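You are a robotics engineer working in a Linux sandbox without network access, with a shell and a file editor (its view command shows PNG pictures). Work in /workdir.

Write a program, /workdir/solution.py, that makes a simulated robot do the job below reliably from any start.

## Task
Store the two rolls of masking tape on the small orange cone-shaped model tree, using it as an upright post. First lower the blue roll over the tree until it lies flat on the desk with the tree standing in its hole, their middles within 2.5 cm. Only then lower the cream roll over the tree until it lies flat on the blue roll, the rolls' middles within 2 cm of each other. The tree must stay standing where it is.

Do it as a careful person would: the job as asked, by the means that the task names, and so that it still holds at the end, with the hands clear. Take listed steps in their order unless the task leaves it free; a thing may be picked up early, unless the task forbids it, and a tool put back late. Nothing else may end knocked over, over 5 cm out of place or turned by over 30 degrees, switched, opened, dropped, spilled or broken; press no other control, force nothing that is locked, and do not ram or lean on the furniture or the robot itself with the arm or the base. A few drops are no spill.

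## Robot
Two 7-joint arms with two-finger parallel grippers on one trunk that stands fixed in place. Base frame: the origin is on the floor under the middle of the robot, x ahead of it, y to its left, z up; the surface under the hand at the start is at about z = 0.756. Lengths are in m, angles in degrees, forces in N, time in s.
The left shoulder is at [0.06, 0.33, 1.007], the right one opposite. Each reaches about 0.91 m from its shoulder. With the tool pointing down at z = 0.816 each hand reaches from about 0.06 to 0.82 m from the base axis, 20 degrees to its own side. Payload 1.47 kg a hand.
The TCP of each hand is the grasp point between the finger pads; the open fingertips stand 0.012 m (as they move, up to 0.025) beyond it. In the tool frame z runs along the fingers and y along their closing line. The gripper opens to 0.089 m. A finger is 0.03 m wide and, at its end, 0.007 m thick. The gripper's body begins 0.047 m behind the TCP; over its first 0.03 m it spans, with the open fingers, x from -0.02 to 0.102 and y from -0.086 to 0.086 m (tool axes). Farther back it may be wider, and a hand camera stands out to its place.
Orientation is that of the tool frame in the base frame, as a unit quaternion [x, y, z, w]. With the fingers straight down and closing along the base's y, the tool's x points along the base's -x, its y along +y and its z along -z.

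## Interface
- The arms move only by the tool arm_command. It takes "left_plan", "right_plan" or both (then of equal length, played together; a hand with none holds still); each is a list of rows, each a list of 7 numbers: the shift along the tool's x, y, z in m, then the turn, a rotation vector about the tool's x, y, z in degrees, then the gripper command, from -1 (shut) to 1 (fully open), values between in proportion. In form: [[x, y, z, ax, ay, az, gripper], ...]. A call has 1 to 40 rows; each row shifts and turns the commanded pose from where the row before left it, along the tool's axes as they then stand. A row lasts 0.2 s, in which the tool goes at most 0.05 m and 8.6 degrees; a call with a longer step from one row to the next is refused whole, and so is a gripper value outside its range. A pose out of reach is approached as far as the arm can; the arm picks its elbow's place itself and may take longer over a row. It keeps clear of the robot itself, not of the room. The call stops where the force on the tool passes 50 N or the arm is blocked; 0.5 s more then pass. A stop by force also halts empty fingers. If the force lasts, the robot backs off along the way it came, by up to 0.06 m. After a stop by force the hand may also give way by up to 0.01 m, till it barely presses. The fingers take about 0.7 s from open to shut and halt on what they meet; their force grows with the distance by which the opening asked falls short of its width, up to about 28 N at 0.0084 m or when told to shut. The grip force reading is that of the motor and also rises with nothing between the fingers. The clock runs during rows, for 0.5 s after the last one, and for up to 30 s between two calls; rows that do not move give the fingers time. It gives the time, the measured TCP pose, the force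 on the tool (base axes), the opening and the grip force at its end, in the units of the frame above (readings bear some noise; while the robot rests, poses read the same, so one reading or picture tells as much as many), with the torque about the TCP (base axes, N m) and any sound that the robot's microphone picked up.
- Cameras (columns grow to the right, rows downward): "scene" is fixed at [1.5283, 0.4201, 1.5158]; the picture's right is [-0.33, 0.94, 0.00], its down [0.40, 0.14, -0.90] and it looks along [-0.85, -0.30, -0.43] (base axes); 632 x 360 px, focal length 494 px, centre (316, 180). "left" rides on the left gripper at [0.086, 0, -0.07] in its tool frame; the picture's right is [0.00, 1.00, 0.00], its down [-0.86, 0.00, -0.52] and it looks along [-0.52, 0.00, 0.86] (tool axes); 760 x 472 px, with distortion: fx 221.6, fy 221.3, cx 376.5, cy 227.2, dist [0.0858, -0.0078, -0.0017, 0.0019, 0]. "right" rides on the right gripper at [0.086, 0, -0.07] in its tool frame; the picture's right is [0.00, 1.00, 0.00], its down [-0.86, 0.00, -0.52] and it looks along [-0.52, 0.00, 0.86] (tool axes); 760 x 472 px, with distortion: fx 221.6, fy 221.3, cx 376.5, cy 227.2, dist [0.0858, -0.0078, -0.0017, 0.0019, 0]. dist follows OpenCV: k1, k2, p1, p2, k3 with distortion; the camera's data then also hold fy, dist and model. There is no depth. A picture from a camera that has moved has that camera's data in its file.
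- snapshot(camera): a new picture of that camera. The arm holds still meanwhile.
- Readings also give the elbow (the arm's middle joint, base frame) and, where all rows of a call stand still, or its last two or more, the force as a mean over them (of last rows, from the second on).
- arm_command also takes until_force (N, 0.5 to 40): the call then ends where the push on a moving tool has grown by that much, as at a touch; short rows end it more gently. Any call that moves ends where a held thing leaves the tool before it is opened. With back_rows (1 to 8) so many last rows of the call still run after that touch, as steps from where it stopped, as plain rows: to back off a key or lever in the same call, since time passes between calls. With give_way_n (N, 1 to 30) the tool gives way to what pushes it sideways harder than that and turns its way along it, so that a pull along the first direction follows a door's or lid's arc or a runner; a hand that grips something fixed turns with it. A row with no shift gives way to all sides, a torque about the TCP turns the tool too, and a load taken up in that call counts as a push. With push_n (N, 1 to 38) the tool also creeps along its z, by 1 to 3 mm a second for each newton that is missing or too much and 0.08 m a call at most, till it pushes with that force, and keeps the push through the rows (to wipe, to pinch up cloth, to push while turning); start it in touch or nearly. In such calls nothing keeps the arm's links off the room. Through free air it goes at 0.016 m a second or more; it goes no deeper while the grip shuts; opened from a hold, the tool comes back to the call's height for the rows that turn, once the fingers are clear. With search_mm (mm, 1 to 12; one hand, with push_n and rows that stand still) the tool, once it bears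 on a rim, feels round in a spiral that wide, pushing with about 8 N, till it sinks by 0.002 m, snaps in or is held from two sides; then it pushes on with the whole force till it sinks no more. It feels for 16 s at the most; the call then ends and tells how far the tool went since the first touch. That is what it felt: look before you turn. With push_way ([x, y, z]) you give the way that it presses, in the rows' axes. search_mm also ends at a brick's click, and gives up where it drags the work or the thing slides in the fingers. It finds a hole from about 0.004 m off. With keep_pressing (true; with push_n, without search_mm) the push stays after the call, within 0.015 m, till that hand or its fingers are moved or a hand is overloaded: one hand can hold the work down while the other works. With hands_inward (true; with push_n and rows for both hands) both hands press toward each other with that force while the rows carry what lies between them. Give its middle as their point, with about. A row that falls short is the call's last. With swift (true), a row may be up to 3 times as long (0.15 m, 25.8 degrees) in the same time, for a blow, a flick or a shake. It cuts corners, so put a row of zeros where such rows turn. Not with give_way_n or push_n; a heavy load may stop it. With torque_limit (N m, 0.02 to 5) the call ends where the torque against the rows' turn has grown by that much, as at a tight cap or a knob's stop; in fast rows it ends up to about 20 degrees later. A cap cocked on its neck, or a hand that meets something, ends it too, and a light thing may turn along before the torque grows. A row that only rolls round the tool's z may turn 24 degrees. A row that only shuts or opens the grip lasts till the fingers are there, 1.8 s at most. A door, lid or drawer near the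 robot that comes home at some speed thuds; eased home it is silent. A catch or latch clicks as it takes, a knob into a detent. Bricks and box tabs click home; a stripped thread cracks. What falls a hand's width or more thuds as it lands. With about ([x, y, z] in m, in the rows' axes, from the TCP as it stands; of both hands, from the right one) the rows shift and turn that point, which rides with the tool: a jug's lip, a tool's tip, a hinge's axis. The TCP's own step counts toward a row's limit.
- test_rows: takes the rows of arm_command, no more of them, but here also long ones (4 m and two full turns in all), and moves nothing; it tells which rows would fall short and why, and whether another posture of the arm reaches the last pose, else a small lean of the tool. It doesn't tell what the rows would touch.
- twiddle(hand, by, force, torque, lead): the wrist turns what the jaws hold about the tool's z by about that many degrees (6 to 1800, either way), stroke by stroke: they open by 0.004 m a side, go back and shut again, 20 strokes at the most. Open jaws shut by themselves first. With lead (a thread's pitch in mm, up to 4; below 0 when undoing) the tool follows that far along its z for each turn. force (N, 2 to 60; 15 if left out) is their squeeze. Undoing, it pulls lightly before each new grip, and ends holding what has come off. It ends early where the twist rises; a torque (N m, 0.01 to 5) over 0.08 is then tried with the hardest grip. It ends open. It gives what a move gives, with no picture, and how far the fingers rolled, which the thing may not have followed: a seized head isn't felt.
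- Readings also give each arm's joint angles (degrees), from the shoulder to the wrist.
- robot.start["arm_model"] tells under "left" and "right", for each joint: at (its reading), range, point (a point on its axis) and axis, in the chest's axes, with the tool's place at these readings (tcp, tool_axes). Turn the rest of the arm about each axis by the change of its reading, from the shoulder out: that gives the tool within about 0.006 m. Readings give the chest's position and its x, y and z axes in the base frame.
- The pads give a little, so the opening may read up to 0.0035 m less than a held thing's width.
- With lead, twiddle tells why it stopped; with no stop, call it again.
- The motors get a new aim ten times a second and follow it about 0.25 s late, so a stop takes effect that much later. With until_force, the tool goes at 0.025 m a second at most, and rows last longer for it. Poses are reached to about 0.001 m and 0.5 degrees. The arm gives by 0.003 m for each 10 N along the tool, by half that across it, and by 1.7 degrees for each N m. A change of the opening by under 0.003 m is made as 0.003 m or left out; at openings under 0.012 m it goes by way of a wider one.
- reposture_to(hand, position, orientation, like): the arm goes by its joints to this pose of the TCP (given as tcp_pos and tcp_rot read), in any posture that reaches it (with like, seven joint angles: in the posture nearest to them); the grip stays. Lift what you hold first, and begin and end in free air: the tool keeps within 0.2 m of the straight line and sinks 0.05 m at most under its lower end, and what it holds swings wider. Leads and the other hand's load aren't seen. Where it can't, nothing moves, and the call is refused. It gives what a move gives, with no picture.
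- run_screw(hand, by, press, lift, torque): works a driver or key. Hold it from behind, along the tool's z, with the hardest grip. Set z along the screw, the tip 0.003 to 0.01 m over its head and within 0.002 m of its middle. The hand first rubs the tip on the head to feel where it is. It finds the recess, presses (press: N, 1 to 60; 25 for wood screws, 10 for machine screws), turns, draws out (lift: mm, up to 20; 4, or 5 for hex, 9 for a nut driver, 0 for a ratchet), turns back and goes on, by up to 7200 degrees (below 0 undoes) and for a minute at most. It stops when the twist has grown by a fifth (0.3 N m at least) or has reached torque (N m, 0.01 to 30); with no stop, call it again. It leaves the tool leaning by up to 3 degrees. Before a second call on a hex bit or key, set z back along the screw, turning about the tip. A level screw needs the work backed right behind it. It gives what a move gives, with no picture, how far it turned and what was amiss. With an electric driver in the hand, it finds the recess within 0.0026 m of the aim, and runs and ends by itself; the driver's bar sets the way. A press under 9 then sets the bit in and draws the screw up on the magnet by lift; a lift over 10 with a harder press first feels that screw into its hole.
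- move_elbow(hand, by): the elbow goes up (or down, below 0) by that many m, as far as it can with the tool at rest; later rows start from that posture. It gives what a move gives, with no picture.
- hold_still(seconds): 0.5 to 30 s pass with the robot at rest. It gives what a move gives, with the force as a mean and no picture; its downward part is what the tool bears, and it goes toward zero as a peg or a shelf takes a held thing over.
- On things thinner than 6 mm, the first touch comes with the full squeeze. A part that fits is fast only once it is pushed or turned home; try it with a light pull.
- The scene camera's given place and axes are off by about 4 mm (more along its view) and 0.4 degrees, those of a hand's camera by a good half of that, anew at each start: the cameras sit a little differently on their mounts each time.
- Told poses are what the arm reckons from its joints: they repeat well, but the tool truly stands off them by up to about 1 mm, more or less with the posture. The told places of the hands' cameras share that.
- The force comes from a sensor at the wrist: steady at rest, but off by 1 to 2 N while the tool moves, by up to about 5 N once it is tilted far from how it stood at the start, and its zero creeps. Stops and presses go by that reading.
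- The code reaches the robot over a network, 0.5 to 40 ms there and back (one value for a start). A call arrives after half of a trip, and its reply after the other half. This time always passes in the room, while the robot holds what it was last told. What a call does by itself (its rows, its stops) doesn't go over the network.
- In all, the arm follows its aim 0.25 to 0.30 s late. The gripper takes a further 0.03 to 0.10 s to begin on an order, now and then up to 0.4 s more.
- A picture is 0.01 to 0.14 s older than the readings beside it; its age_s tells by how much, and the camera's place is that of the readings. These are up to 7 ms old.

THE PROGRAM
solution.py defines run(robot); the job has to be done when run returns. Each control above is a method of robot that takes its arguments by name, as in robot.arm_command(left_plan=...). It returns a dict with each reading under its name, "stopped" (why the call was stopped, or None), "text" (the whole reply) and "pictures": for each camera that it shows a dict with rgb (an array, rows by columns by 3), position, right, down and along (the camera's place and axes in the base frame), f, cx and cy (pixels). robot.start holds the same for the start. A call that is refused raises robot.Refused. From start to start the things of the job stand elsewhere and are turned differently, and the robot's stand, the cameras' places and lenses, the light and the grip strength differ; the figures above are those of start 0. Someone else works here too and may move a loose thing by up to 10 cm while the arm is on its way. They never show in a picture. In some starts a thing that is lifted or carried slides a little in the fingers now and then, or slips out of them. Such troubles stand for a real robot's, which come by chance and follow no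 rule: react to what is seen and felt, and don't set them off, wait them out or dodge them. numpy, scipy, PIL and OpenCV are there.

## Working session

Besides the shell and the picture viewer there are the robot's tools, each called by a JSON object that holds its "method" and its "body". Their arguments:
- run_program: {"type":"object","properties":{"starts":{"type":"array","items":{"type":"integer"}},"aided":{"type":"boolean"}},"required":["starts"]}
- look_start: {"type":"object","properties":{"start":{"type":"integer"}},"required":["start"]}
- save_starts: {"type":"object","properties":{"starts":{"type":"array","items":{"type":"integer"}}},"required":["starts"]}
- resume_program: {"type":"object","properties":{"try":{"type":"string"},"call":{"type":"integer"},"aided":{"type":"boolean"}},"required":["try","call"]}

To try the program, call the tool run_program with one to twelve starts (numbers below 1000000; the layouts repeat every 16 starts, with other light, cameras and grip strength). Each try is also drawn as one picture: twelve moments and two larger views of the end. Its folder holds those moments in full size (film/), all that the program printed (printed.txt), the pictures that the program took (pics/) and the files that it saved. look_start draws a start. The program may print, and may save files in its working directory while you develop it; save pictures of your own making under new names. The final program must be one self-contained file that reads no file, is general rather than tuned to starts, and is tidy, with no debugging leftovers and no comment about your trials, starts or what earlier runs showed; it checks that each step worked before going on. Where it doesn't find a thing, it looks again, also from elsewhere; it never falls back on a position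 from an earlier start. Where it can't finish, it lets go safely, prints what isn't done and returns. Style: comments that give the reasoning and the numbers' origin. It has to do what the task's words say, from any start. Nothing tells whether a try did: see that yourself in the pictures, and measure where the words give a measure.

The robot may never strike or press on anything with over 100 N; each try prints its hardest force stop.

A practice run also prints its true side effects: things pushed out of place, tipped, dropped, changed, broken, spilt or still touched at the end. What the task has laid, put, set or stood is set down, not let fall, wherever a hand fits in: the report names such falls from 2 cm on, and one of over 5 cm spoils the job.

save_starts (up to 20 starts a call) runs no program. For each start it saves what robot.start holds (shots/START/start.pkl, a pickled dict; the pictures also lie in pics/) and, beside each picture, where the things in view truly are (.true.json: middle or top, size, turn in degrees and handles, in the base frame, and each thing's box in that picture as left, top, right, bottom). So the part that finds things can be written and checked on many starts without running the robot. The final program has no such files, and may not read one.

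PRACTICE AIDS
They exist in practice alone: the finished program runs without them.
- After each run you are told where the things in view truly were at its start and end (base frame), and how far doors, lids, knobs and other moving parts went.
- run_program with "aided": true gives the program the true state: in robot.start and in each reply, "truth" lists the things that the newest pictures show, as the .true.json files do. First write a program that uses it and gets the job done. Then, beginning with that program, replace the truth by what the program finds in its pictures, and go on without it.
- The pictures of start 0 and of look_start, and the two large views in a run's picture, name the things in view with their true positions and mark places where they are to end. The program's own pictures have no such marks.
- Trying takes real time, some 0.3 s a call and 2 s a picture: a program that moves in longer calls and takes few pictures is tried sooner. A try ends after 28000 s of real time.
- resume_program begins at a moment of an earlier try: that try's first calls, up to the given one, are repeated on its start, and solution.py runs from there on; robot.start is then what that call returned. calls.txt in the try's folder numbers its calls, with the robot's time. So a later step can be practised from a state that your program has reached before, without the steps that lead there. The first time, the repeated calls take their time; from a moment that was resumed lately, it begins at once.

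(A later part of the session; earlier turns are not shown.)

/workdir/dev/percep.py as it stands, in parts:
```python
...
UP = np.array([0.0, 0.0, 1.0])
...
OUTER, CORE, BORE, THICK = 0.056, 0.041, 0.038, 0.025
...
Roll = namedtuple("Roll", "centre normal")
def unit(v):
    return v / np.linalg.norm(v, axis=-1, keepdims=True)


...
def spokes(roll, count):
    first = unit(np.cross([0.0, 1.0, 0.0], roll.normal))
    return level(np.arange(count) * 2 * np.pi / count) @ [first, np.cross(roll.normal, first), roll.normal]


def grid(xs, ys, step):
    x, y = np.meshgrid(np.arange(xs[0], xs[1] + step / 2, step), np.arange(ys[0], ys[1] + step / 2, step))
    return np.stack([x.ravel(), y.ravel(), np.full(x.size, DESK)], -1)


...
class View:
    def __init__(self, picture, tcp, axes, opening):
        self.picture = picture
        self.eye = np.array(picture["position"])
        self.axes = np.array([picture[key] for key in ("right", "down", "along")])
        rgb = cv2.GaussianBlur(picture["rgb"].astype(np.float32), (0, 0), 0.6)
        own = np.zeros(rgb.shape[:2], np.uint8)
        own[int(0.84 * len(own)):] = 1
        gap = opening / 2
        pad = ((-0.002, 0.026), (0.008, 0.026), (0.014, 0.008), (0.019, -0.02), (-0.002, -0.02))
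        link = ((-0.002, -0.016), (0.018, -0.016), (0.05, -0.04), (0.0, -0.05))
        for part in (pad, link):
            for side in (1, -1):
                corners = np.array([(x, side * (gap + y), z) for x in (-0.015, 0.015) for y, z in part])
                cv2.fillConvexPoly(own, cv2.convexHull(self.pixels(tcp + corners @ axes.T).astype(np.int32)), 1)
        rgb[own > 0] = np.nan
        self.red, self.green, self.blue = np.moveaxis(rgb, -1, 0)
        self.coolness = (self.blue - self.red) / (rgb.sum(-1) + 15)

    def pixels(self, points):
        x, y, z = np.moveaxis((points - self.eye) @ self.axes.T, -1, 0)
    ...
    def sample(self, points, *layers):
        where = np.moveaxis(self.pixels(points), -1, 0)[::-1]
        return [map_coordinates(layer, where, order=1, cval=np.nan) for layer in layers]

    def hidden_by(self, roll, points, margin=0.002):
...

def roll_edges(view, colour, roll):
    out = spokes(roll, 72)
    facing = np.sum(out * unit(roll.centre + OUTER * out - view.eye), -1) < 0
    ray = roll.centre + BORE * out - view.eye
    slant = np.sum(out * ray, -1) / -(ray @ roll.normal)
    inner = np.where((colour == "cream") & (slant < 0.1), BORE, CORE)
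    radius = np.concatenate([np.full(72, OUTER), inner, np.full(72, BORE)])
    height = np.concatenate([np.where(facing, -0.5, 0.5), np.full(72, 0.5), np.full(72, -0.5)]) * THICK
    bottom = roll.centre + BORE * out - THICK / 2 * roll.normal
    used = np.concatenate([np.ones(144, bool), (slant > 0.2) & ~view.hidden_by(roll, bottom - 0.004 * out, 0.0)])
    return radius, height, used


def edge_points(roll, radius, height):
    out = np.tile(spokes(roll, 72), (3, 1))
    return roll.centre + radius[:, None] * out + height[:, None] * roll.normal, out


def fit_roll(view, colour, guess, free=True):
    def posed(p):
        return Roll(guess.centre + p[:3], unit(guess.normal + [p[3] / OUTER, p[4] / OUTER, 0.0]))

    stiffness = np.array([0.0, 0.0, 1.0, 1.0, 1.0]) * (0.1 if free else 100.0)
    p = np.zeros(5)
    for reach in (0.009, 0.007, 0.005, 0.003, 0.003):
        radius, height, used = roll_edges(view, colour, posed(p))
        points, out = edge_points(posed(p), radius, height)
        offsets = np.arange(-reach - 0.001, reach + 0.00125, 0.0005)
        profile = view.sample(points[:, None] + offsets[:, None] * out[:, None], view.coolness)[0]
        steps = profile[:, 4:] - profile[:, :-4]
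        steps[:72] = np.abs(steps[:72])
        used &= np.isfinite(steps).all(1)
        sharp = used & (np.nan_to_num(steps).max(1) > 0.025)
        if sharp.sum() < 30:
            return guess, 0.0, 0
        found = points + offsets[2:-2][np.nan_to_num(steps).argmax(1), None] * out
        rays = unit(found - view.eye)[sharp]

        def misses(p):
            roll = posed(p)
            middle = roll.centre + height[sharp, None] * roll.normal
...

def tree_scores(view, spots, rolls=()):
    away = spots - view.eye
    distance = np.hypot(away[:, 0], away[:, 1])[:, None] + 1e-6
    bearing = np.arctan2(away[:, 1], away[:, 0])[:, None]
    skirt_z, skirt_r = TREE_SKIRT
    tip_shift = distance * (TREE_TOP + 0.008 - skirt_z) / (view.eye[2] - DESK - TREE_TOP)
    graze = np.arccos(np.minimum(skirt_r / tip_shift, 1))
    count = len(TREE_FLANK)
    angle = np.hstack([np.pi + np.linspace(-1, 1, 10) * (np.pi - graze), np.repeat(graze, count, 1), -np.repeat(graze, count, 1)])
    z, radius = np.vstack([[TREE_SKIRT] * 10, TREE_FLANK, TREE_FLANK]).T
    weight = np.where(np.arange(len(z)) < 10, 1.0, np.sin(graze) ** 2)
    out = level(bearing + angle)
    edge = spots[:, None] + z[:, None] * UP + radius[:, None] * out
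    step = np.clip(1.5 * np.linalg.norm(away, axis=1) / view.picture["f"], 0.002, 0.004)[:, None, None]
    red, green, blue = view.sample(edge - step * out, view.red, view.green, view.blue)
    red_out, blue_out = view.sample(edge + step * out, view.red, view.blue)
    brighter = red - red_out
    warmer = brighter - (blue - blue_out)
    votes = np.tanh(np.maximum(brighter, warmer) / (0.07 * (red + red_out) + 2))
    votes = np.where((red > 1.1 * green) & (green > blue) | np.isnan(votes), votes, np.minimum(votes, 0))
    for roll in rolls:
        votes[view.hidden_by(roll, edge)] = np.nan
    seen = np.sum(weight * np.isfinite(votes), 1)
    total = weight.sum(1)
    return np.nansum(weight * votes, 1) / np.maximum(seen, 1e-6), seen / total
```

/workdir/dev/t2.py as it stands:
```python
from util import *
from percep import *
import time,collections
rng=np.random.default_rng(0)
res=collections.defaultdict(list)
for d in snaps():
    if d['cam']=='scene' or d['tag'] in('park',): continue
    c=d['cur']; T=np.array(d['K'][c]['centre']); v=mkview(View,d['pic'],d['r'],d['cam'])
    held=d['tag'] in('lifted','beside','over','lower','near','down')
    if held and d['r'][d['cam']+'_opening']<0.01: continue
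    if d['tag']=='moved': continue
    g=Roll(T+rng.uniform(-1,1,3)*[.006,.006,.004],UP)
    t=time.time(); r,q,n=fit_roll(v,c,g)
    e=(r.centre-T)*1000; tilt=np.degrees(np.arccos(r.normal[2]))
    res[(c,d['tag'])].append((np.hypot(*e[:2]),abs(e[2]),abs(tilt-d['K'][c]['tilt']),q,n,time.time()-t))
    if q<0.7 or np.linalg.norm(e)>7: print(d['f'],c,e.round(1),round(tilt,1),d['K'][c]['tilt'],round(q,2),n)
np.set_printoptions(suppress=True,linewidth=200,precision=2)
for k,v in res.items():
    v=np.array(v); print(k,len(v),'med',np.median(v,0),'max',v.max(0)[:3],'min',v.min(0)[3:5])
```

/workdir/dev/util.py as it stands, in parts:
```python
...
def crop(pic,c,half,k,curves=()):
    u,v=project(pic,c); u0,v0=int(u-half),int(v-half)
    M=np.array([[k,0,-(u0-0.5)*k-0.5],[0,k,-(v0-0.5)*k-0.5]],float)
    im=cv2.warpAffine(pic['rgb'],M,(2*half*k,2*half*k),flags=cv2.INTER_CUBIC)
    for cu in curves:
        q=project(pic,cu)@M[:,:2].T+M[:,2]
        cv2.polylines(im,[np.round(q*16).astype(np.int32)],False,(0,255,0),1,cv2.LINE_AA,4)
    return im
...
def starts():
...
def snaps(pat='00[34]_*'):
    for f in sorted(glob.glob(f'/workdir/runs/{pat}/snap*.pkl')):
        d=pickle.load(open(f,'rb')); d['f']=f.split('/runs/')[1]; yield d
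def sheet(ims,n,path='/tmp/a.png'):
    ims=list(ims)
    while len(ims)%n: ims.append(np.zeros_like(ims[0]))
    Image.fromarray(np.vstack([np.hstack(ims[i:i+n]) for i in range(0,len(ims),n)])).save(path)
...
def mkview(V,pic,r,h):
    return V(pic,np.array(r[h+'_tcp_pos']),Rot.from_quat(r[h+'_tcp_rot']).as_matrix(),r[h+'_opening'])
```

```bash
cd /workdir/dev; cat > t3.py <<'EOF'
from util import *
from percep import *
import time
G=grid((0.18,0.72),(-0.5,0.5),0.004)
out=[]
for s,d,K in starts():
    t=time.time()
    vs=[mkview(View,d['pictures'][h],d,h) for h in('left','right')]
    sv=[tree_scores(v,G) for v in vs]
    S=np.array([a for a,b in sv]); W=np.array([b for a,b in sv])
    sc=(S*W).sum(0)/np.maximum(W.sum(0),0.8)
    T=np.array(K['tree']['centre']); dd=np.linalg.norm((G-T)[:,:2],axis=1)
    i=np.where(dd<0.015,sc,-1).argmax(); j=np.where(dd>0.04,sc,-1).argmax()
    print(s,f'true {sc[i]:.2f} {S[:,i].round(2)} e{dd[i]*1000:.0f} false {sc[j]:.2f} {G[j,:2].round(2)} {W[:,j].round(1)}','  <<<' if sc[j]>sc[i]-0.1 else '',round(time.time()-t,1))
EOF
python t3.py
```

```text
0 true 0.93 [0.98 0.89] e4 false 0.61 [ 0.4  -0.36] [0. 1.]  0.9
1 true 0.97 [0.96 0.98] e4 false 0.61 [0.27 0.24] [1. 0.]  0.7
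2 true 0.80 [0.93 0.68] e4 false 0.60 [0.38 0.  ] [0.4 1. ]  0.7
3 true 0.95 [0.93 0.97] e2 false 0.55 [0.45 0.24] [1. 1.]  0.7
4 true 0.87 [0.81 0.94] e3 false 0.75 [ 0.2  -0.01] [1. 0.]  0.7
5 true 0.96 [0.98 0.94] e1 false 0.79 [ 0.37 -0.33] [0. 1.]  0.6
6 true 0.98 [0.99 0.98] e2 false 0.61 [0.25 0.41] [1. 0.]  0.6
7 true 0.84 [0.97 0.71] e3 false 0.67 [ 0.49 -0.03] [0.6 1. ]  0.7
8 true 0.97 [1.   0.95] e5 false 0.85 [0.19 0.32] [1. 0.]  0.8
9 true 0.98 [1.   0.97] e8 false 0.63 [0.22 0.01] [1. 0.]  0.7
10 true 0.80 [0.9  0.71] e4 false 0.69 [0.24 0.35] [0.6 0.3]  0.7
11 true 0.95 [0.96 0.94] e4 false 0.66 [0.45 0.48] [0.8 0. ]  0.6
12 true 0.94 [1.   0.88] e2 false 0.69 [ 0.27 -0.18] [0. 1.]  0.6
13 true 0.97 [0.97 0.98] e4 false 0.56 [0.32 0.28] [1. 1.]  0.6
14 true 0.99 [0.99 0.98] e2 false 0.63 [ 0.19 -0.22] [0. 1.]  0.7
15 true 0.76 [0.76 0.  ] e6 false 0.70 [0.27 0.33] [1. 0.]   <<< 0.6
32 true 0.79 [0.79 0.8 ] e3 false 0.65 [0.37 0.37] [1.  0.6]  0.8
33 true 0.97 [0.96 0.99] e3 false 0.59 [0.65 0.45] [0. 1.]  0.7
34 true 0.97 [0.97 1.  ] e0 false 0.60 [0.2  0.37] [0.7 0. ]  0.7
35 true 0.87 [0.91 0.83] e6 false 0.65 [0.29 0.21] [1. 0.]  0.7
36 true 0.93 [0.97 0.9 ] e5 false 0.69 [0.24 0.26] [0.8 0. ]  0.6
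37 true 0.94 [0.96 0.92] e3 false 0.64 [ 0.19 -0.4 ] [0. 1.]  0.6
38 true 0.98 [0.99 0.97] e2 false 0.63 [ 0.61 -0.46] [0. 1.]  0.6
39 true 0.93 [0.99 0.86] e3 false 0.63 [ 0.28 -0.12] [0. 1.]  0.7
40 true 0.97 [0.98 0.97] e1 false 0.63 [0.69 0.02] [0. 1.]  0.7
41 true 0.99 [1.   0.97] e2 false 0.73 [ 0.26 -0.34] [0. 1.]  0.7
42 true 0.98 [0.98 0.98] e5 false 0.72 [ 0.28 -0.06] [0.9 0.1]  0.8
43 true 0.82 [0.52 0.93] e4 false 0.72 [0.5  0.47] [0.8 0. ]   <<< 0.7
44 true 0.97 [0.97 0.97] e2 false 0.72 [0.24 0.34] [1.  0.4]  0.6
45 true 0.96 [0.97 0.95] e2 false 0.73 [0.72 0.49] [0. 1.]  0.7
46 true 0.57 [0.8  0.34] e6 false 0.75 [ 0.19 -0.34] [0. 1.]   <<< 0.6
47 true 0.96 [0.96 0.97] e3 false 0.58 [0.2  0.48] [1. 0.]  0.7
48 true 0.95 [0.97 0.94] e4 false 0.65 [ 0.4  -0.35] [0. 1.]  0.7
49 true 0.99 [0.99 0.98] e3 false 0.66 [0.24 0.36] [0.5 0.4]  0.7
50 true 0.93 [0.98 0.88] e6 false 0.76 [0.38 0.  ] [0.4 1. ]  0.6
51 true 0.96 [0.96 0.95] e2 false 0.60 [0.7  0.41] [0. 1.]  0.6
52 true 0.98 [0.99 0.96] e5 false 0.59 [0.42 0.36] [1.  0.5]  0.6
53 true 0.90 [0.84 0.96] e7 false 0.75 [ 0.36 -0.33] [0. 1.]  0.6
54 true 0.97 [0.99 0.95] e4 false 0.65 [ 0.59 -0.44] [0. 1.]  0.6
55 true 0.96 [0.98 0.93] e5 false 0.57 [ 0.57 -0.48] [0. 1.]  0.6
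56 true 0.93 [1.   0.85] e5 false 0.64 [ 0.34 -0.1 ] [0. 1.]  0.7
57 true 0.97 [0.98 0.95] e4 false 0.77 [ 0.23 -0.01] [1. 0.]  0.7
58 true 0.98 [0.99 0.97] e4 false 0.64 [0.2  0.35] [0.9 0. ]  0.8
59 true 0.96 [0.91 0.98] e4 false 0.67 [ 0.25 -0.44] [0. 1.]  0.7
60 true 0.97 [0.95 0.99] e2 false 0.78 [ 0.42 -0.11] [0. 1.]  0.7
61 true 0.98 [0.99 0.96] e7 false 0.79 [0.71 0.48] [0. 1.]  0.6
62 true 0.97 [0.98 0.96] e4 false 0.62 [ 0.4  -0.29] [0.3 1. ]  0.6
63 true 0.54 [0.77 0.32] e9 false 0.62 [ 0.64 -0.39] [0. 1.]   <<< 0.7
64 true 0.96 [0.96 0.97] e3 false 0.60 [0.37 0.36] [1.  0.7]  0.7
65 true 0.98 [0.98 0.97] e4 false 0.67 [0.66 0.46] [0.5 1. ]  0.8
66 true 0.89 [0.93 0.84] e6 false 0.54 [0.36 0.37] [1. 1.]  0.7
67 true 0.92 [0.83 0.98] e7 false 0.68 [ 0.29 -0.05] [0. 1.]  0.7
68 true 0.97 [1.   0.95] e5 false 0.66 [0.42 0.36] [1.  0.4]  0.7
69 true 0.90 [0.94 0.86] e3 false 0.64 [0.25 0.46] [1. 0.]  0.6
70 true 0.98 [0.99 0.98] e4 false 0.53 [0.31 0.37] [0.9 0.1]  0.6
71 true 0.99 [0.99 0.99] e5 false 0.57 [0.45 0.33] [1. 1.]  0.6
72 true 0.99 [0.99 0.99] e1 false 0.82 [0.2  0.14] [1. 0.]  0.7
73 true 0.94 [0.9  0.98] e7 false 0.59 [0.55 0.29] [0.7 0. ]  0.7
74 true 0.96 [0.99 0.94] e4 false 0.62 [ 0.33 -0.11] [0. 1.]  0.7
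75 true 0.99 [0.99 0.99] e3 false 0.61 [0.66 0.49] [1. 0.]  0.7
76 true 0.98 [0.98 0.97] e2 false 0.70 [ 0.41 -0.12] [0. 1.]  0.6
77 true 0.97 [0.98 0.97] e7 false 0.68 [0.32 0.29] [1. 0.]  0.5
78 true 0.93 [1.   0.87] e4 false 0.55 [0.58 0.24] [1. 1.]  0.5
79 true 0.93 [0.97 0.83] e3 false 0.67 [0.48 0.47] [1.  0.5]  0.6
80 true 0.92 [0.85 0.99] e3 false 0.66 [ 0.39 -0.36] [0. 1.]  0.8
81 true 0.99 [0.99 0.99] e4 false 0.63 [0.65 0.45] [0. 1.]  0.8
82 true 0.70 [0.72 0.67] e4 false 0.58 [0.38 0.01] [1. 1.]  0.7
83 true 0.93 [0.93 0.94] e2 false 0.60 [0.71 0.42] [0. 1.]  0.7
84 true 0.98 [0.99 0.98] e4 false 0.64 [0.29 0.5 ] [1. 0.]  0.6
85 true 0.80 [0.98 0.49] e7 false 0.73 [ 0.37 -0.34] [0. 1.]   <<< 0.6
86 true 0.98 [0.99 0.97] e2 false 0.70 [0.29 0.3 ] [1. 0.]  0.6
87 true 0.86 [0.95 0.77] e8 false 0.52 [ 0.49 -0.03] [1. 1.]  0.6
88 true 0.96 [0.96 0.97] e1 false 0.55 [ 0.33 -0.09] [0.9 1. ]  0.6
89 true 0.99 [1.   0.99] e2 false 0.60 [0.55 0.29] [1.  0.3]  0.6
90 true 0.99 [0.98 1.  ] e1 false 0.69 [ 0.27 -0.23] [0. 1.]  0.6
91 true 0.72 [0.   0.72] e5 false 0.65 [ 0.36 -0.05] [0.2 0.6]   <<< 0.7
```

```bash
cd /workdir/dev; cat > t4.py <<'EOF'
from util import *
from percep import *
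import sys
want=['003_start11/snap24','003_start7/snap22','004_start30/snap26','004_start17/snap13','004_start19/snap04','004_start25/snap21']
ims=[];ims2=[]
for d in snaps():
    if not any(d['f'].startswith(w) for w in want): continue
    c=d['cur']; T=np.array(d['K'][c]['centre']); v=mkview(View,d['pic'],d['r'],d['cam'])
    half=int(0.08*221/np.linalg.norm(v.eye-T)*1.1)
    a=crop(d['pic'],T,half,4); ims.append(cv2.resize(a,(300,300),interpolation=cv2.INTER_AREA))
    p=dict(d['pic']); p['rgb']=cv2.applyColorMap(np.clip((np.nan_to_num(v.coolness)+0.55)*280,0,255).astype(np.uint8),cv2.COLORMAP_TURBO)[...,::-1].copy()
    ims2.append(cv2.resize(crop(p,T,half,4),(300,300),interpolation=cv2.INTER_AREA)); print(d['f'])
sheet(ims+ims2,6)
EOF
python t4.py
```

```text
003_start11/snap24_right_lower.pkl
003_start7/snap22_left_lower.pkl
004_start17/snap13_right_hover.pkl
004_start19/snap04_left_bottom.pkl
004_start25/snap21_right_down.pkl
004_start30/snap26_right_check.pkl
```

View /tmp/a.png

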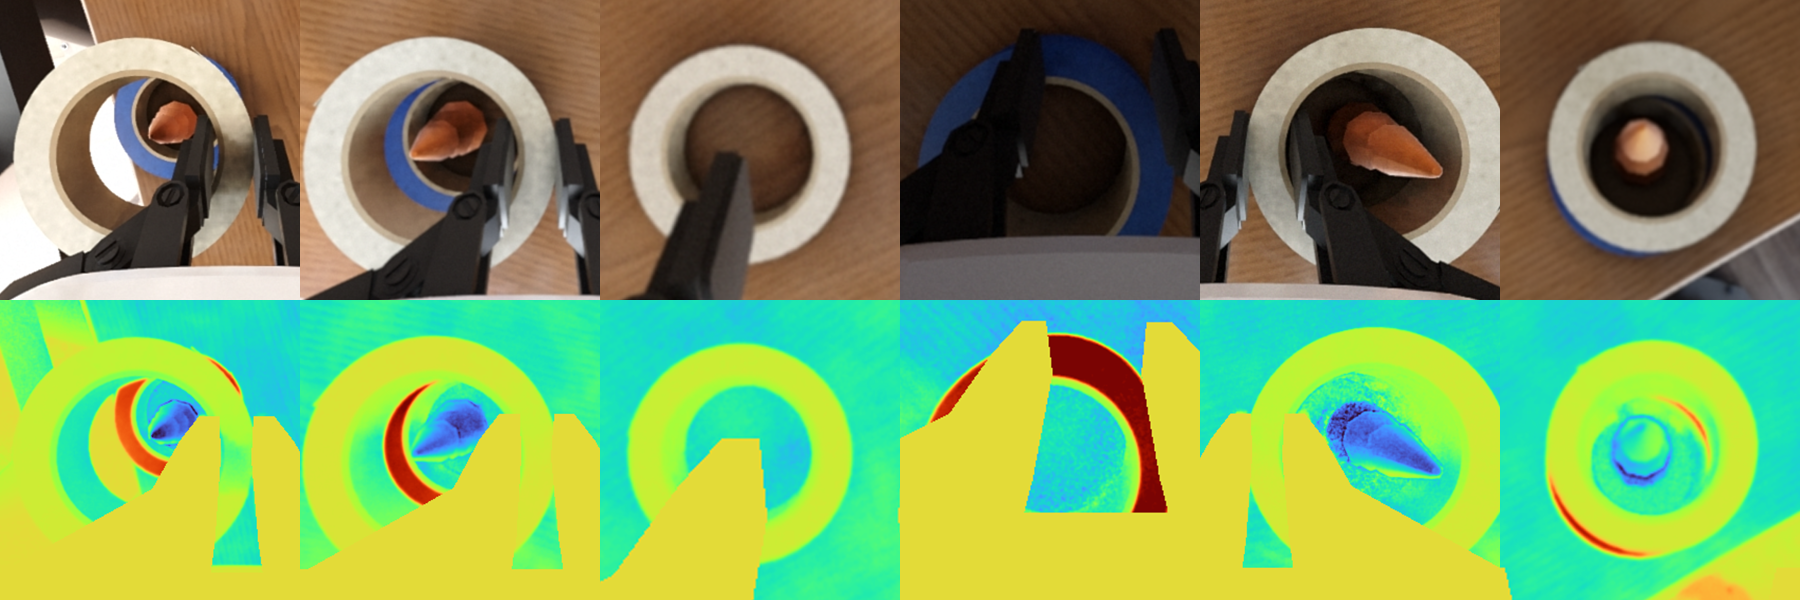

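```bash
cd /workdir/dev; python - <<'EOF'
s=open('percep.py').read()
old=s[s.index('def roll_edges('):s.index('def tree_scores')]
new='''def roll_edges(view, colour, roll):
    out = spokes(roll, 72)
    ray = roll.centre + BORE * out - view.eye
    slant = np.sum(out * ray, -1) / -(ray @ roll.normal)
    facing = np.sum(out * (ray + (OUTER - BORE) * out), -1) < 0
    radius = np.repeat([OUTER, CORE if colour == "blue" else BORE + 0.0005, BORE], 72)
    height = np.concatenate([np.where(facing, -0.5, 0.5), np.full(72, 0.5), np.full(72, -0.5)]) * THICK
    floor = roll.centre + (BORE - 0.004) * out - THICK / 2 * roll.normal
    used = np.concatenate([np.ones(144, bool), (slant > 0.25) & ~view.hidden_by(roll, floor, 0.0)])
    return np.tile(out, (3, 1)), radius, height, used


def fit_roll(view, colour, guess, free=True):
    def posed(p):
        return Roll(guess.centre + p[:3], unit(guess.normal + [p[3] / OUTER, p[4] / OUTER, 0.0]))

    layer = view.coolness if colour == "blue" else view.paleness
    p = np.zeros(5)
    for reach, prior in ((0.010, 2.0), (0.007, 0.7), (0.005, 0.3), (0.003, 0.2), (0.003, 0.2)):
        stiffness = np.array([0, 0, 1, 1, 1]) * (prior if free else 100.0)
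        roll = posed(p)
        out, radius, height, used = roll_edges(view, colour, roll)
        points = roll.centre + radius[:, None] * out + height[:, None] * roll.normal
        offsets = np.arange(-reach - 0.001, reach + 0.00125, 0.0005)
        profile = view.sample(points[:, None] + offsets[:, None] * out[:, None], layer)[0]
        steps, offsets = profile[:, 4:] - profile[:, :-4], offsets[2:-2]
        used &= np.isfinite(steps).all(1)
        steps = np.nan_to_num(steps)
        steps[:72] = np.maximum(-steps[:72], 0.5 * steps[:72])
        steps[144:] = np.abs(steps[144:])
        best = np.argmax(steps / (1 + (offsets / reach) ** 2), 1)
        sharp = used & (steps.max(1) > 0.025)
        if sharp.sum() < 30:
            return guess, 0.0, 0
        rays = (points + offsets[best, None] * out - view.eye)[sharp]

        def misses(p):
            roll = posed(p)
            middle = roll.centre + height[sharp, None] * roll.normal
            depth = ((middle - view.eye) @ roll.normal) / (rays @ roll.normal)
            miss = np.linalg.norm(view.eye + depth[:, None] * rays - middle, axis=-1) - radius[sharp]
            return np.concatenate([miss / np.sqrt(1 + (2 * miss / reach) ** 2), stiffness * p]) * 1000

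        result = least_squares(misses, p, x_scale=0.001)
        p = result.x
    return posed(p), np.sum(np.abs(result.fun[:-5]) < 1.0) / used.sum(), used.sum()


'''
s=s.replace(old,new).replace("(rgb.sum(-1) + 15)\n","(rgb.sum(-1) + 15)\n        self.paleness = rgb.min(-1) / (2 * np.nanmean(rgb))\n")
open('percep.py','w').write(s)
s=open('t2.py').read()
s=s.replace("in('park',)","in('park','end','shut','open')").replace("if q<0.7 or np.linalg.norm(e)>7","if q<0.6 or np.linalg.norm(e)>10 or abs(tilt-d['K'][c]['tilt'])>6")
open('t2.py','w').write(s)
EOF
python t2.py
```

```text
003_start0/snap14_left_after.pkl blue [ 0.9 -1.8 10. ] 2.9 0 0.98 130
003_start0/snap19_right_lifted.pkl cream [1.1 0.2 5.4] 6.3 0 0.96 108
004_start20/snap19_right_lower.pkl cream [0.8 0.4 4.6] 6.7 0 0.95 108
004_start22/snap19_left_lower.pkl cream [2.2 1.1 0.3] 6.7 0 0.95 112
004_start25/snap16_right_lifted.pkl cream [ 1.4 -2.6 -8.6] 0.6 1 0.5 109
004_start25/snap20_right_near.pkl cream [ 2.7  1.  -9. ] 3.9 1 0.57 110
004_start30/snap21_right_over.pkl cream [ 1.3  0.6 -0.4] 6.6 0 0.91 109
004_start30/snap22_right_lower.pkl cream [ 1.5  0.4 -0.5] 7.1 0 0.95 111
('blue', 'hover') 23 med [  2.76   4.75   1.8    1.   125.     0.02] max [6.12 7.87 2.95] min [  0.99 121.  ]
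('blue', 'low') 23 med [  2.44   2.56   0.84   1.   133.     0.02] max [7.23 5.72 1.91] min [ 0.99 79.  ]
('blue', 'bottom') 20 med [  2.25   2.33   0.48   1.   131.     0.02] max [5.34 4.92 1.47] min [ 0.95 48.  ]
('blue', 'lifted') 16 med [  2.55   2.52   0.59   0.99 109.5    0.02] max [4.39 5.33 2.69] min [  0.9 106. ]
('blue', 'over') 14 med [  2.62   1.82   0.61   0.98 111.     0.02] max [4.62 5.43 1.94] min [  0.94 106.  ]
('blue', 'lower') 17 med [  2.15   2.74   0.56   0.98 110.     0.03] max [4.32 5.93 1.66] min [  0.95 106.  ]
('blue', 'near') 14 med [  2.37   2.32   0.54   0.91 110.5    0.03] max [4.06 5.48 1.74] min [  0.88 106.  ]
('blue', 'down') 14 med [  2.24   1.73   0.72   0.87 110.     0.03] max [4.7  5.38 1.35] min [  0.81 105.  ]
('blue', 'after') 14 med [  2.7    5.33   2.23   0.98 130.     0.03] max [ 5.9  10.01  3.33] min [  0.96 130.  ]
('cream', 'hover') 17 med [  2.46   2.93   2.06   0.88 123.     0.03] max [5.59 8.21 4.16] min [  0.84 121.  ]
('cream', 'low') 17 med [  2.34   2.69   1.28   0.86 132.     0.03] max [4.74 6.91 2.7 ] min [  0.81 130.  ]
('cream', 'bottom') 17 med [  2.13   2.59   0.86   0.87 130.     0.03] max [4.41 6.61 1.76] min [  0.79 125.  ]
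('cream', 'lifted') 14 med [  3.33   1.26   3.51   0.84 112.     0.04] max [6.43 8.56 6.26] min [  0.5 107. ]
('cream', 'over') 14 med [  1.97   2.85   0.93   0.86 109.     0.04] max [4.27 8.76 6.61] min [  0.61 105.  ]
('cream', 'lower') 17 med [  1.58   2.85   1.12   0.93 110.     0.03] max [5.05 6.11 7.06] min [  0.72 105.  ]
('cream', 'near') 14 med [  2.23   2.33   1.4    0.9  107.     0.03] max [4.28 9.03 2.86] min [  0.57 102.  ]
('cream', 'down') 14 med [  1.68   2.15   1.37   0.92 106.5    0.03] max [4.66 5.78 2.46] min [  0.8 103. ]
('cream', 'after') 14 med [  2.62   2.45   1.53   1.   127.5    0.03] max [4.8  6.73 3.85] min [  0.94 125.  ]
('blue', 'beside') 11 med [  2.34   1.74   0.64   0.97 110.     0.02] max [5.25 5.83 1.12] min [  0.93 105.  ]
('blue', 'check') 11 med [  1.79   4.8    1.93   1.   170.     0.02] max [3.78 7.84 3.51] min [  0.98 169.  ]
('cream', 'beside') 11 med [  2.96   2.13   3.11   0.87 112.     0.04] max [6.35 6.04 4.29] min [  0.8 104. ]
('cream', 'check') 11 med [  2.25   2.37   0.64   0.95 173.     0.03] max [4.71 6.16 3.02] min [  0.89 171.  ]
```

```bash
cd /workdir/dev; for k in 0.5 1.0 2.0; do sed -i "s/self.paleness = .*/self.paleness = rgb.min(-1) \/ (2 * np.nanmean(rgb)) + $k * np.minimum(self.coolness, 0)/" percep.py; echo K $k; python t2.py | grep cream; done
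```

```text
K 0.5
003_start0/snap19_right_lifted.pkl cream [0.9 0.2 5.6] 6.2 0 0.96 108
004_start20/snap19_right_lower.pkl cream [0.9 0.  4.6] 6.7 0 0.94 108
004_start22/snap19_left_lower.pkl cream [2.4 1.1 0.3] 6.9 0 0.91 112
004_start25/snap16_right_lifted.pkl cream [ 0.7 -2.1 -8. ] 4.5 1 0.53 109
004_start25/snap18_right_over.pkl cream [ 2.4  0.8 -7.9] 4.4 1 0.59 110
004_start30/snap21_right_over.pkl cream [ 1.4  0.5 -0.5] 6.6 0 0.95 110
004_start30/snap22_right_lower.pkl cream [ 1.7  0.2 -0.4] 7.3 0 0.93 111
('cream', 'hover') 17 med [  2.43   3.26   2.65   0.9  124.     0.03] max [5.67 9.16 5.07] min [  0.86 121.  ]
('cream', 'low') 17 med [  2.36   2.95   1.51   0.86 132.     0.03] max [4.79 7.49 3.74] min [  0.81 131.  ]
('cream', 'bottom') 17 med [  2.15   2.65   1.09   0.87 130.     0.03] max [4.48 6.85 2.11] min [  0.78 125.  ]
('cream', 'lifted') 14 med [  2.98   1.37   3.51   0.85 112.     0.04] max [6.38 7.97 6.22] min [  0.53 107.  ]
('cream', 'over') 14 med [  2.42   2.89   2.84   0.89 110.     0.04] max [4.27 7.88 6.58] min [  0.59 106.  ]
('cream', 'lower') 17 med [  1.68   2.87   1.29   0.9  110.     0.04] max [5.44 6.3  7.27] min [  0.73 105.  ]
('cream', 'near') 14 med [  2.11   2.25   1.31   0.9  106.5    0.03] max [4.09 7.91 3.37] min [  0.62 102.  ]
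('cream', 'down') 14 med [  1.62   2.17   1.31   0.89 107.     0.03] max [4.74 5.39 2.32] min [  0.79 103.  ]
('cream', 'after') 14 med [  2.58   2.8    2.15   1.   128.     0.03] max [4.89 7.3  5.11] min [  0.91 124.  ]
('cream', 'beside') 11 med [  2.02   2.17   3.39   0.86 110.     0.04] max [5.87 5.81 4.23] min [  0.75 104.  ]
('cream', 'check') 11 med [  2.19   2.99   1.13   0.93 173.     0.03] max [4.71 6.26 4.1 ] min [  0.86 171.  ]
K 1.0
003_start0/snap19_right_lifted.pkl cream [0.9 0.2 5.6] 6.1 0 0.97 108
004_start17/snap13_right_hover.pkl cream [2.2 1.  9.8] 4.2 0 0.96 125
004_start20/snap19_right_lower.pkl cream [0.9 0.2 4.3] 6.6 0 0.93 108
004_start22/snap19_left_lower.pkl cream [2.3 1.1 0.2] 6.7 0 0.91 112
004_start25/snap16_right_lifted.pkl cream [ 0.3 -2.2 -7.3] 3.7 1 0.56 110
004_start25/snap20_right_near.pkl cream [-3.8  6.5 -3.3] 2.2 1 0.56 101
004_start30/snap16_right_hover.pkl cream [ 0.1 -0.5  1.2] 6.0 0 0.98 123
004_start30/snap21_right_over.pkl cream [ 1.4  0.4 -0.3] 6.7 0 0.95 110
004_start30/snap22_right_lower.pkl cream [ 1.7  0.3 -0.5] 7.4 0 0.94 111
004_start30/snap25_right_after.pkl cream [ 0.3 -0.2  0.3] 6.0 0 0.92 128
('cream', 'hover') 17 med [  2.45   3.75   3.11   0.9  124.     0.03] max [5.76 9.75 6.02] min [  0.85 121.  ]
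('cream', 'low') 17 med [  2.42   3.1    1.83   0.85 133.     0.03] max [4.92 7.86 4.25] min [  0.82 131.  ]
('cream', 'bottom') 17 med [  2.17   2.57   1.15   0.86 130.     0.03] max [4.49 7.17 2.53] min [  0.81 125.  ]
('cream', 'lifted') 14 med [  2.95   1.39   3.43   0.86 112.     0.04] max [6.44 7.3  6.12] min [  0.56 106.  ]
('cream', 'over') 14 med [  2.32   2.87   2.89   0.9  110.     0.04] max [4.21 7.57 6.69] min [  0.62 106.  ]
('cream', 'lower') 17 med [  1.68   2.9    1.6    0.89 110.     0.04] max [5.38 6.53 7.36] min [  0.73 105.  ]
('cream', 'near') 14 med [  2.03   2.09   1.14   0.88 106.5    0.03] max [7.52 5.43 2.27] min [  0.56 101.  ]
('cream', 'down') 14 med [  1.65   2.04   1.08   0.86 107.     0.03] max [4.8  5.35 2.61] min [  0.78 103.  ]
('cream', 'after') 14 med [  2.59   3.16   2.41   0.99 128.     0.03] max [4.91 7.72 6.04] min [  0.9 126. ]
('cream', 'beside') 11 med [  2.14   3.47   3.11   0.85 111.     0.04] max [5.49 5.84 4.33] min [  0.76 104.  ]
('cream', 'check') 11 med [  2.21   3.02   1.61   0.92 173.     0.03] max [4.67 6.63 4.58] min [  0.85 172.  ]
K 2.0
003_start0/snap19_right_lifted.pkl cream [0.9 0.3 5.7] 6.2 0 0.97 108
004_start17/snap13_right_hover.pkl cream [ 2.4  0.9 10.6] 5.3 0 0.96 126
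004_start20/snap19_right_lower.pkl cream [0.9 0.  4.3] 6.5 0 0.93 108
004_start25/snap16_right_lifted.pkl cream [-2.6 -6.1 -4.9] 8.4 1 0.66 117
004_start25/snap20_right_near.pkl cream [-2.7  5.6 -2.9] 3.4 1 0.49 102
004_start30/snap16_right_hover.pkl cream [ 0.1 -0.6  2.3] 7.0 0 0.97 123
004_start30/snap21_right_over.pkl cream [ 1.4  0.2 -0.3] 6.5 0 0.93 111
004_start30/snap22_right_lower.pkl cream [ 1.6  0.2 -0.5] 7.3 0 0.91 110
004_start30/snap25_right_after.pkl cream [ 0.5 -0.4  1.4] 7.4 0 0.92 130
('cream', 'hover') 17 med [  2.55   3.95   3.69   0.94 124.     0.03] max [ 5.75 10.55  7.04] min [  0.86 121.  ]
('cream', 'low') 17 med [  2.37   3.32   2.24   0.85 133.     0.03] max [5.07 8.2  4.9 ] min [  0.81 131.  ]
('cream', 'bottom') 17 med [  2.14   2.57   1.44   0.85 130.     0.03] max [4.53 7.96 3.24] min [  0.81 125.  ]
('cream', 'lifted') 14 med [  3.4    1.21   3.87   0.87 112.     0.04] max [6.64 5.67 7.38] min [  0.66 106.  ]
('cream', 'over') 14 med [  2.32   2.89   3.25   0.89 111.     0.04] max [6.63 8.47 6.53] min [  0.6 105. ]
('cream', 'lower') 17 med [  2.07   2.9    2.88   0.88 110.     0.04] max [5.92 7.47 7.31] min [  0.7 105. ]
('cream', 'near') 14 med [  2.37   2.47   1.66   0.88 107.     0.03] max [6.23 5.44 5.02] min [  0.49 102.  ]
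('cream', 'down') 14 med [  1.67   2.13   1.05   0.87 107.5    0.03] max [4.77 5.23 4.55] min [  0.76 103.  ]
('cream', 'after') 14 med [  2.58   3.66   2.77   0.98 128.     0.03] max [4.98 8.23 7.35] min [  0.89 126.  ]
('cream', 'beside') 11 med [  2.     3.33   2.89   0.87 111.     0.04] max [5.38 5.99 4.94] min [  0.75 104.  ]
('cream', 'check') 11 med [  2.16   3.17   1.88   0.91 174.     0.03] max [4.64 7.05 5.16] min [  0.87 172.  ]
```

```bash
cd /workdir/dev; sed -i "s/self.paleness = .*/self.paleness = rgb.min(-1) \/ (2 * np.nanmean(rgb))/" percep.py; cat > t4.py <<'EOF'
from util import *
from percep import *
want=['004_start30/snap21','004_start25/snap16','003_start0/snap19']
ims=[];ims2=[]
for d in snaps():
    if not any(d['f'].startswith(w) for w in want): continue
    c=d['cur']; T=np.array(d['K'][c]['centre']); v=mkview(View,d['pic'],d['r'],d['cam'])
    r,q,n=fit_roll(v,c,Roll(T,UP))
    o=spokes(r,72)
    cv=[r.centre+a*o+h*THICK*r.normal for a,h in((OUTER,.5),(OUTER,-.5),(BORE,.5),(BORE,-.5))]
    ims.append(crop(d['pic'],T,150,2,cv)); ims2.append(crop(d['pic'],T,150,2)); print(d['f'],r,q)
sheet(ims+ims2,3)
EOF
python t4.py
```

```text
003_start0/snap19_right_lifted.pkl Roll(centre=array([ 0.4039882 , -0.36075361,  0.8745546 ]), normal=array([ 0.10366978, -0.03287177,  0.99406842])) 0.9444444444444444
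004_start25/snap16_right_lifted.pkl Roll(centre=array([ 0.25530209, -0.34742841,  0.87442514]), normal=array([0.03076366, 0.02125535, 0.99930066])) 0.9724770642201835
004_start30/snap21_right_over.pkl Roll(centre=array([ 0.39139678, -0.09836088,  0.86842983]), normal=array([0.07839886, 0.08452937, 0.99333197])) 0.9174311926605505
```

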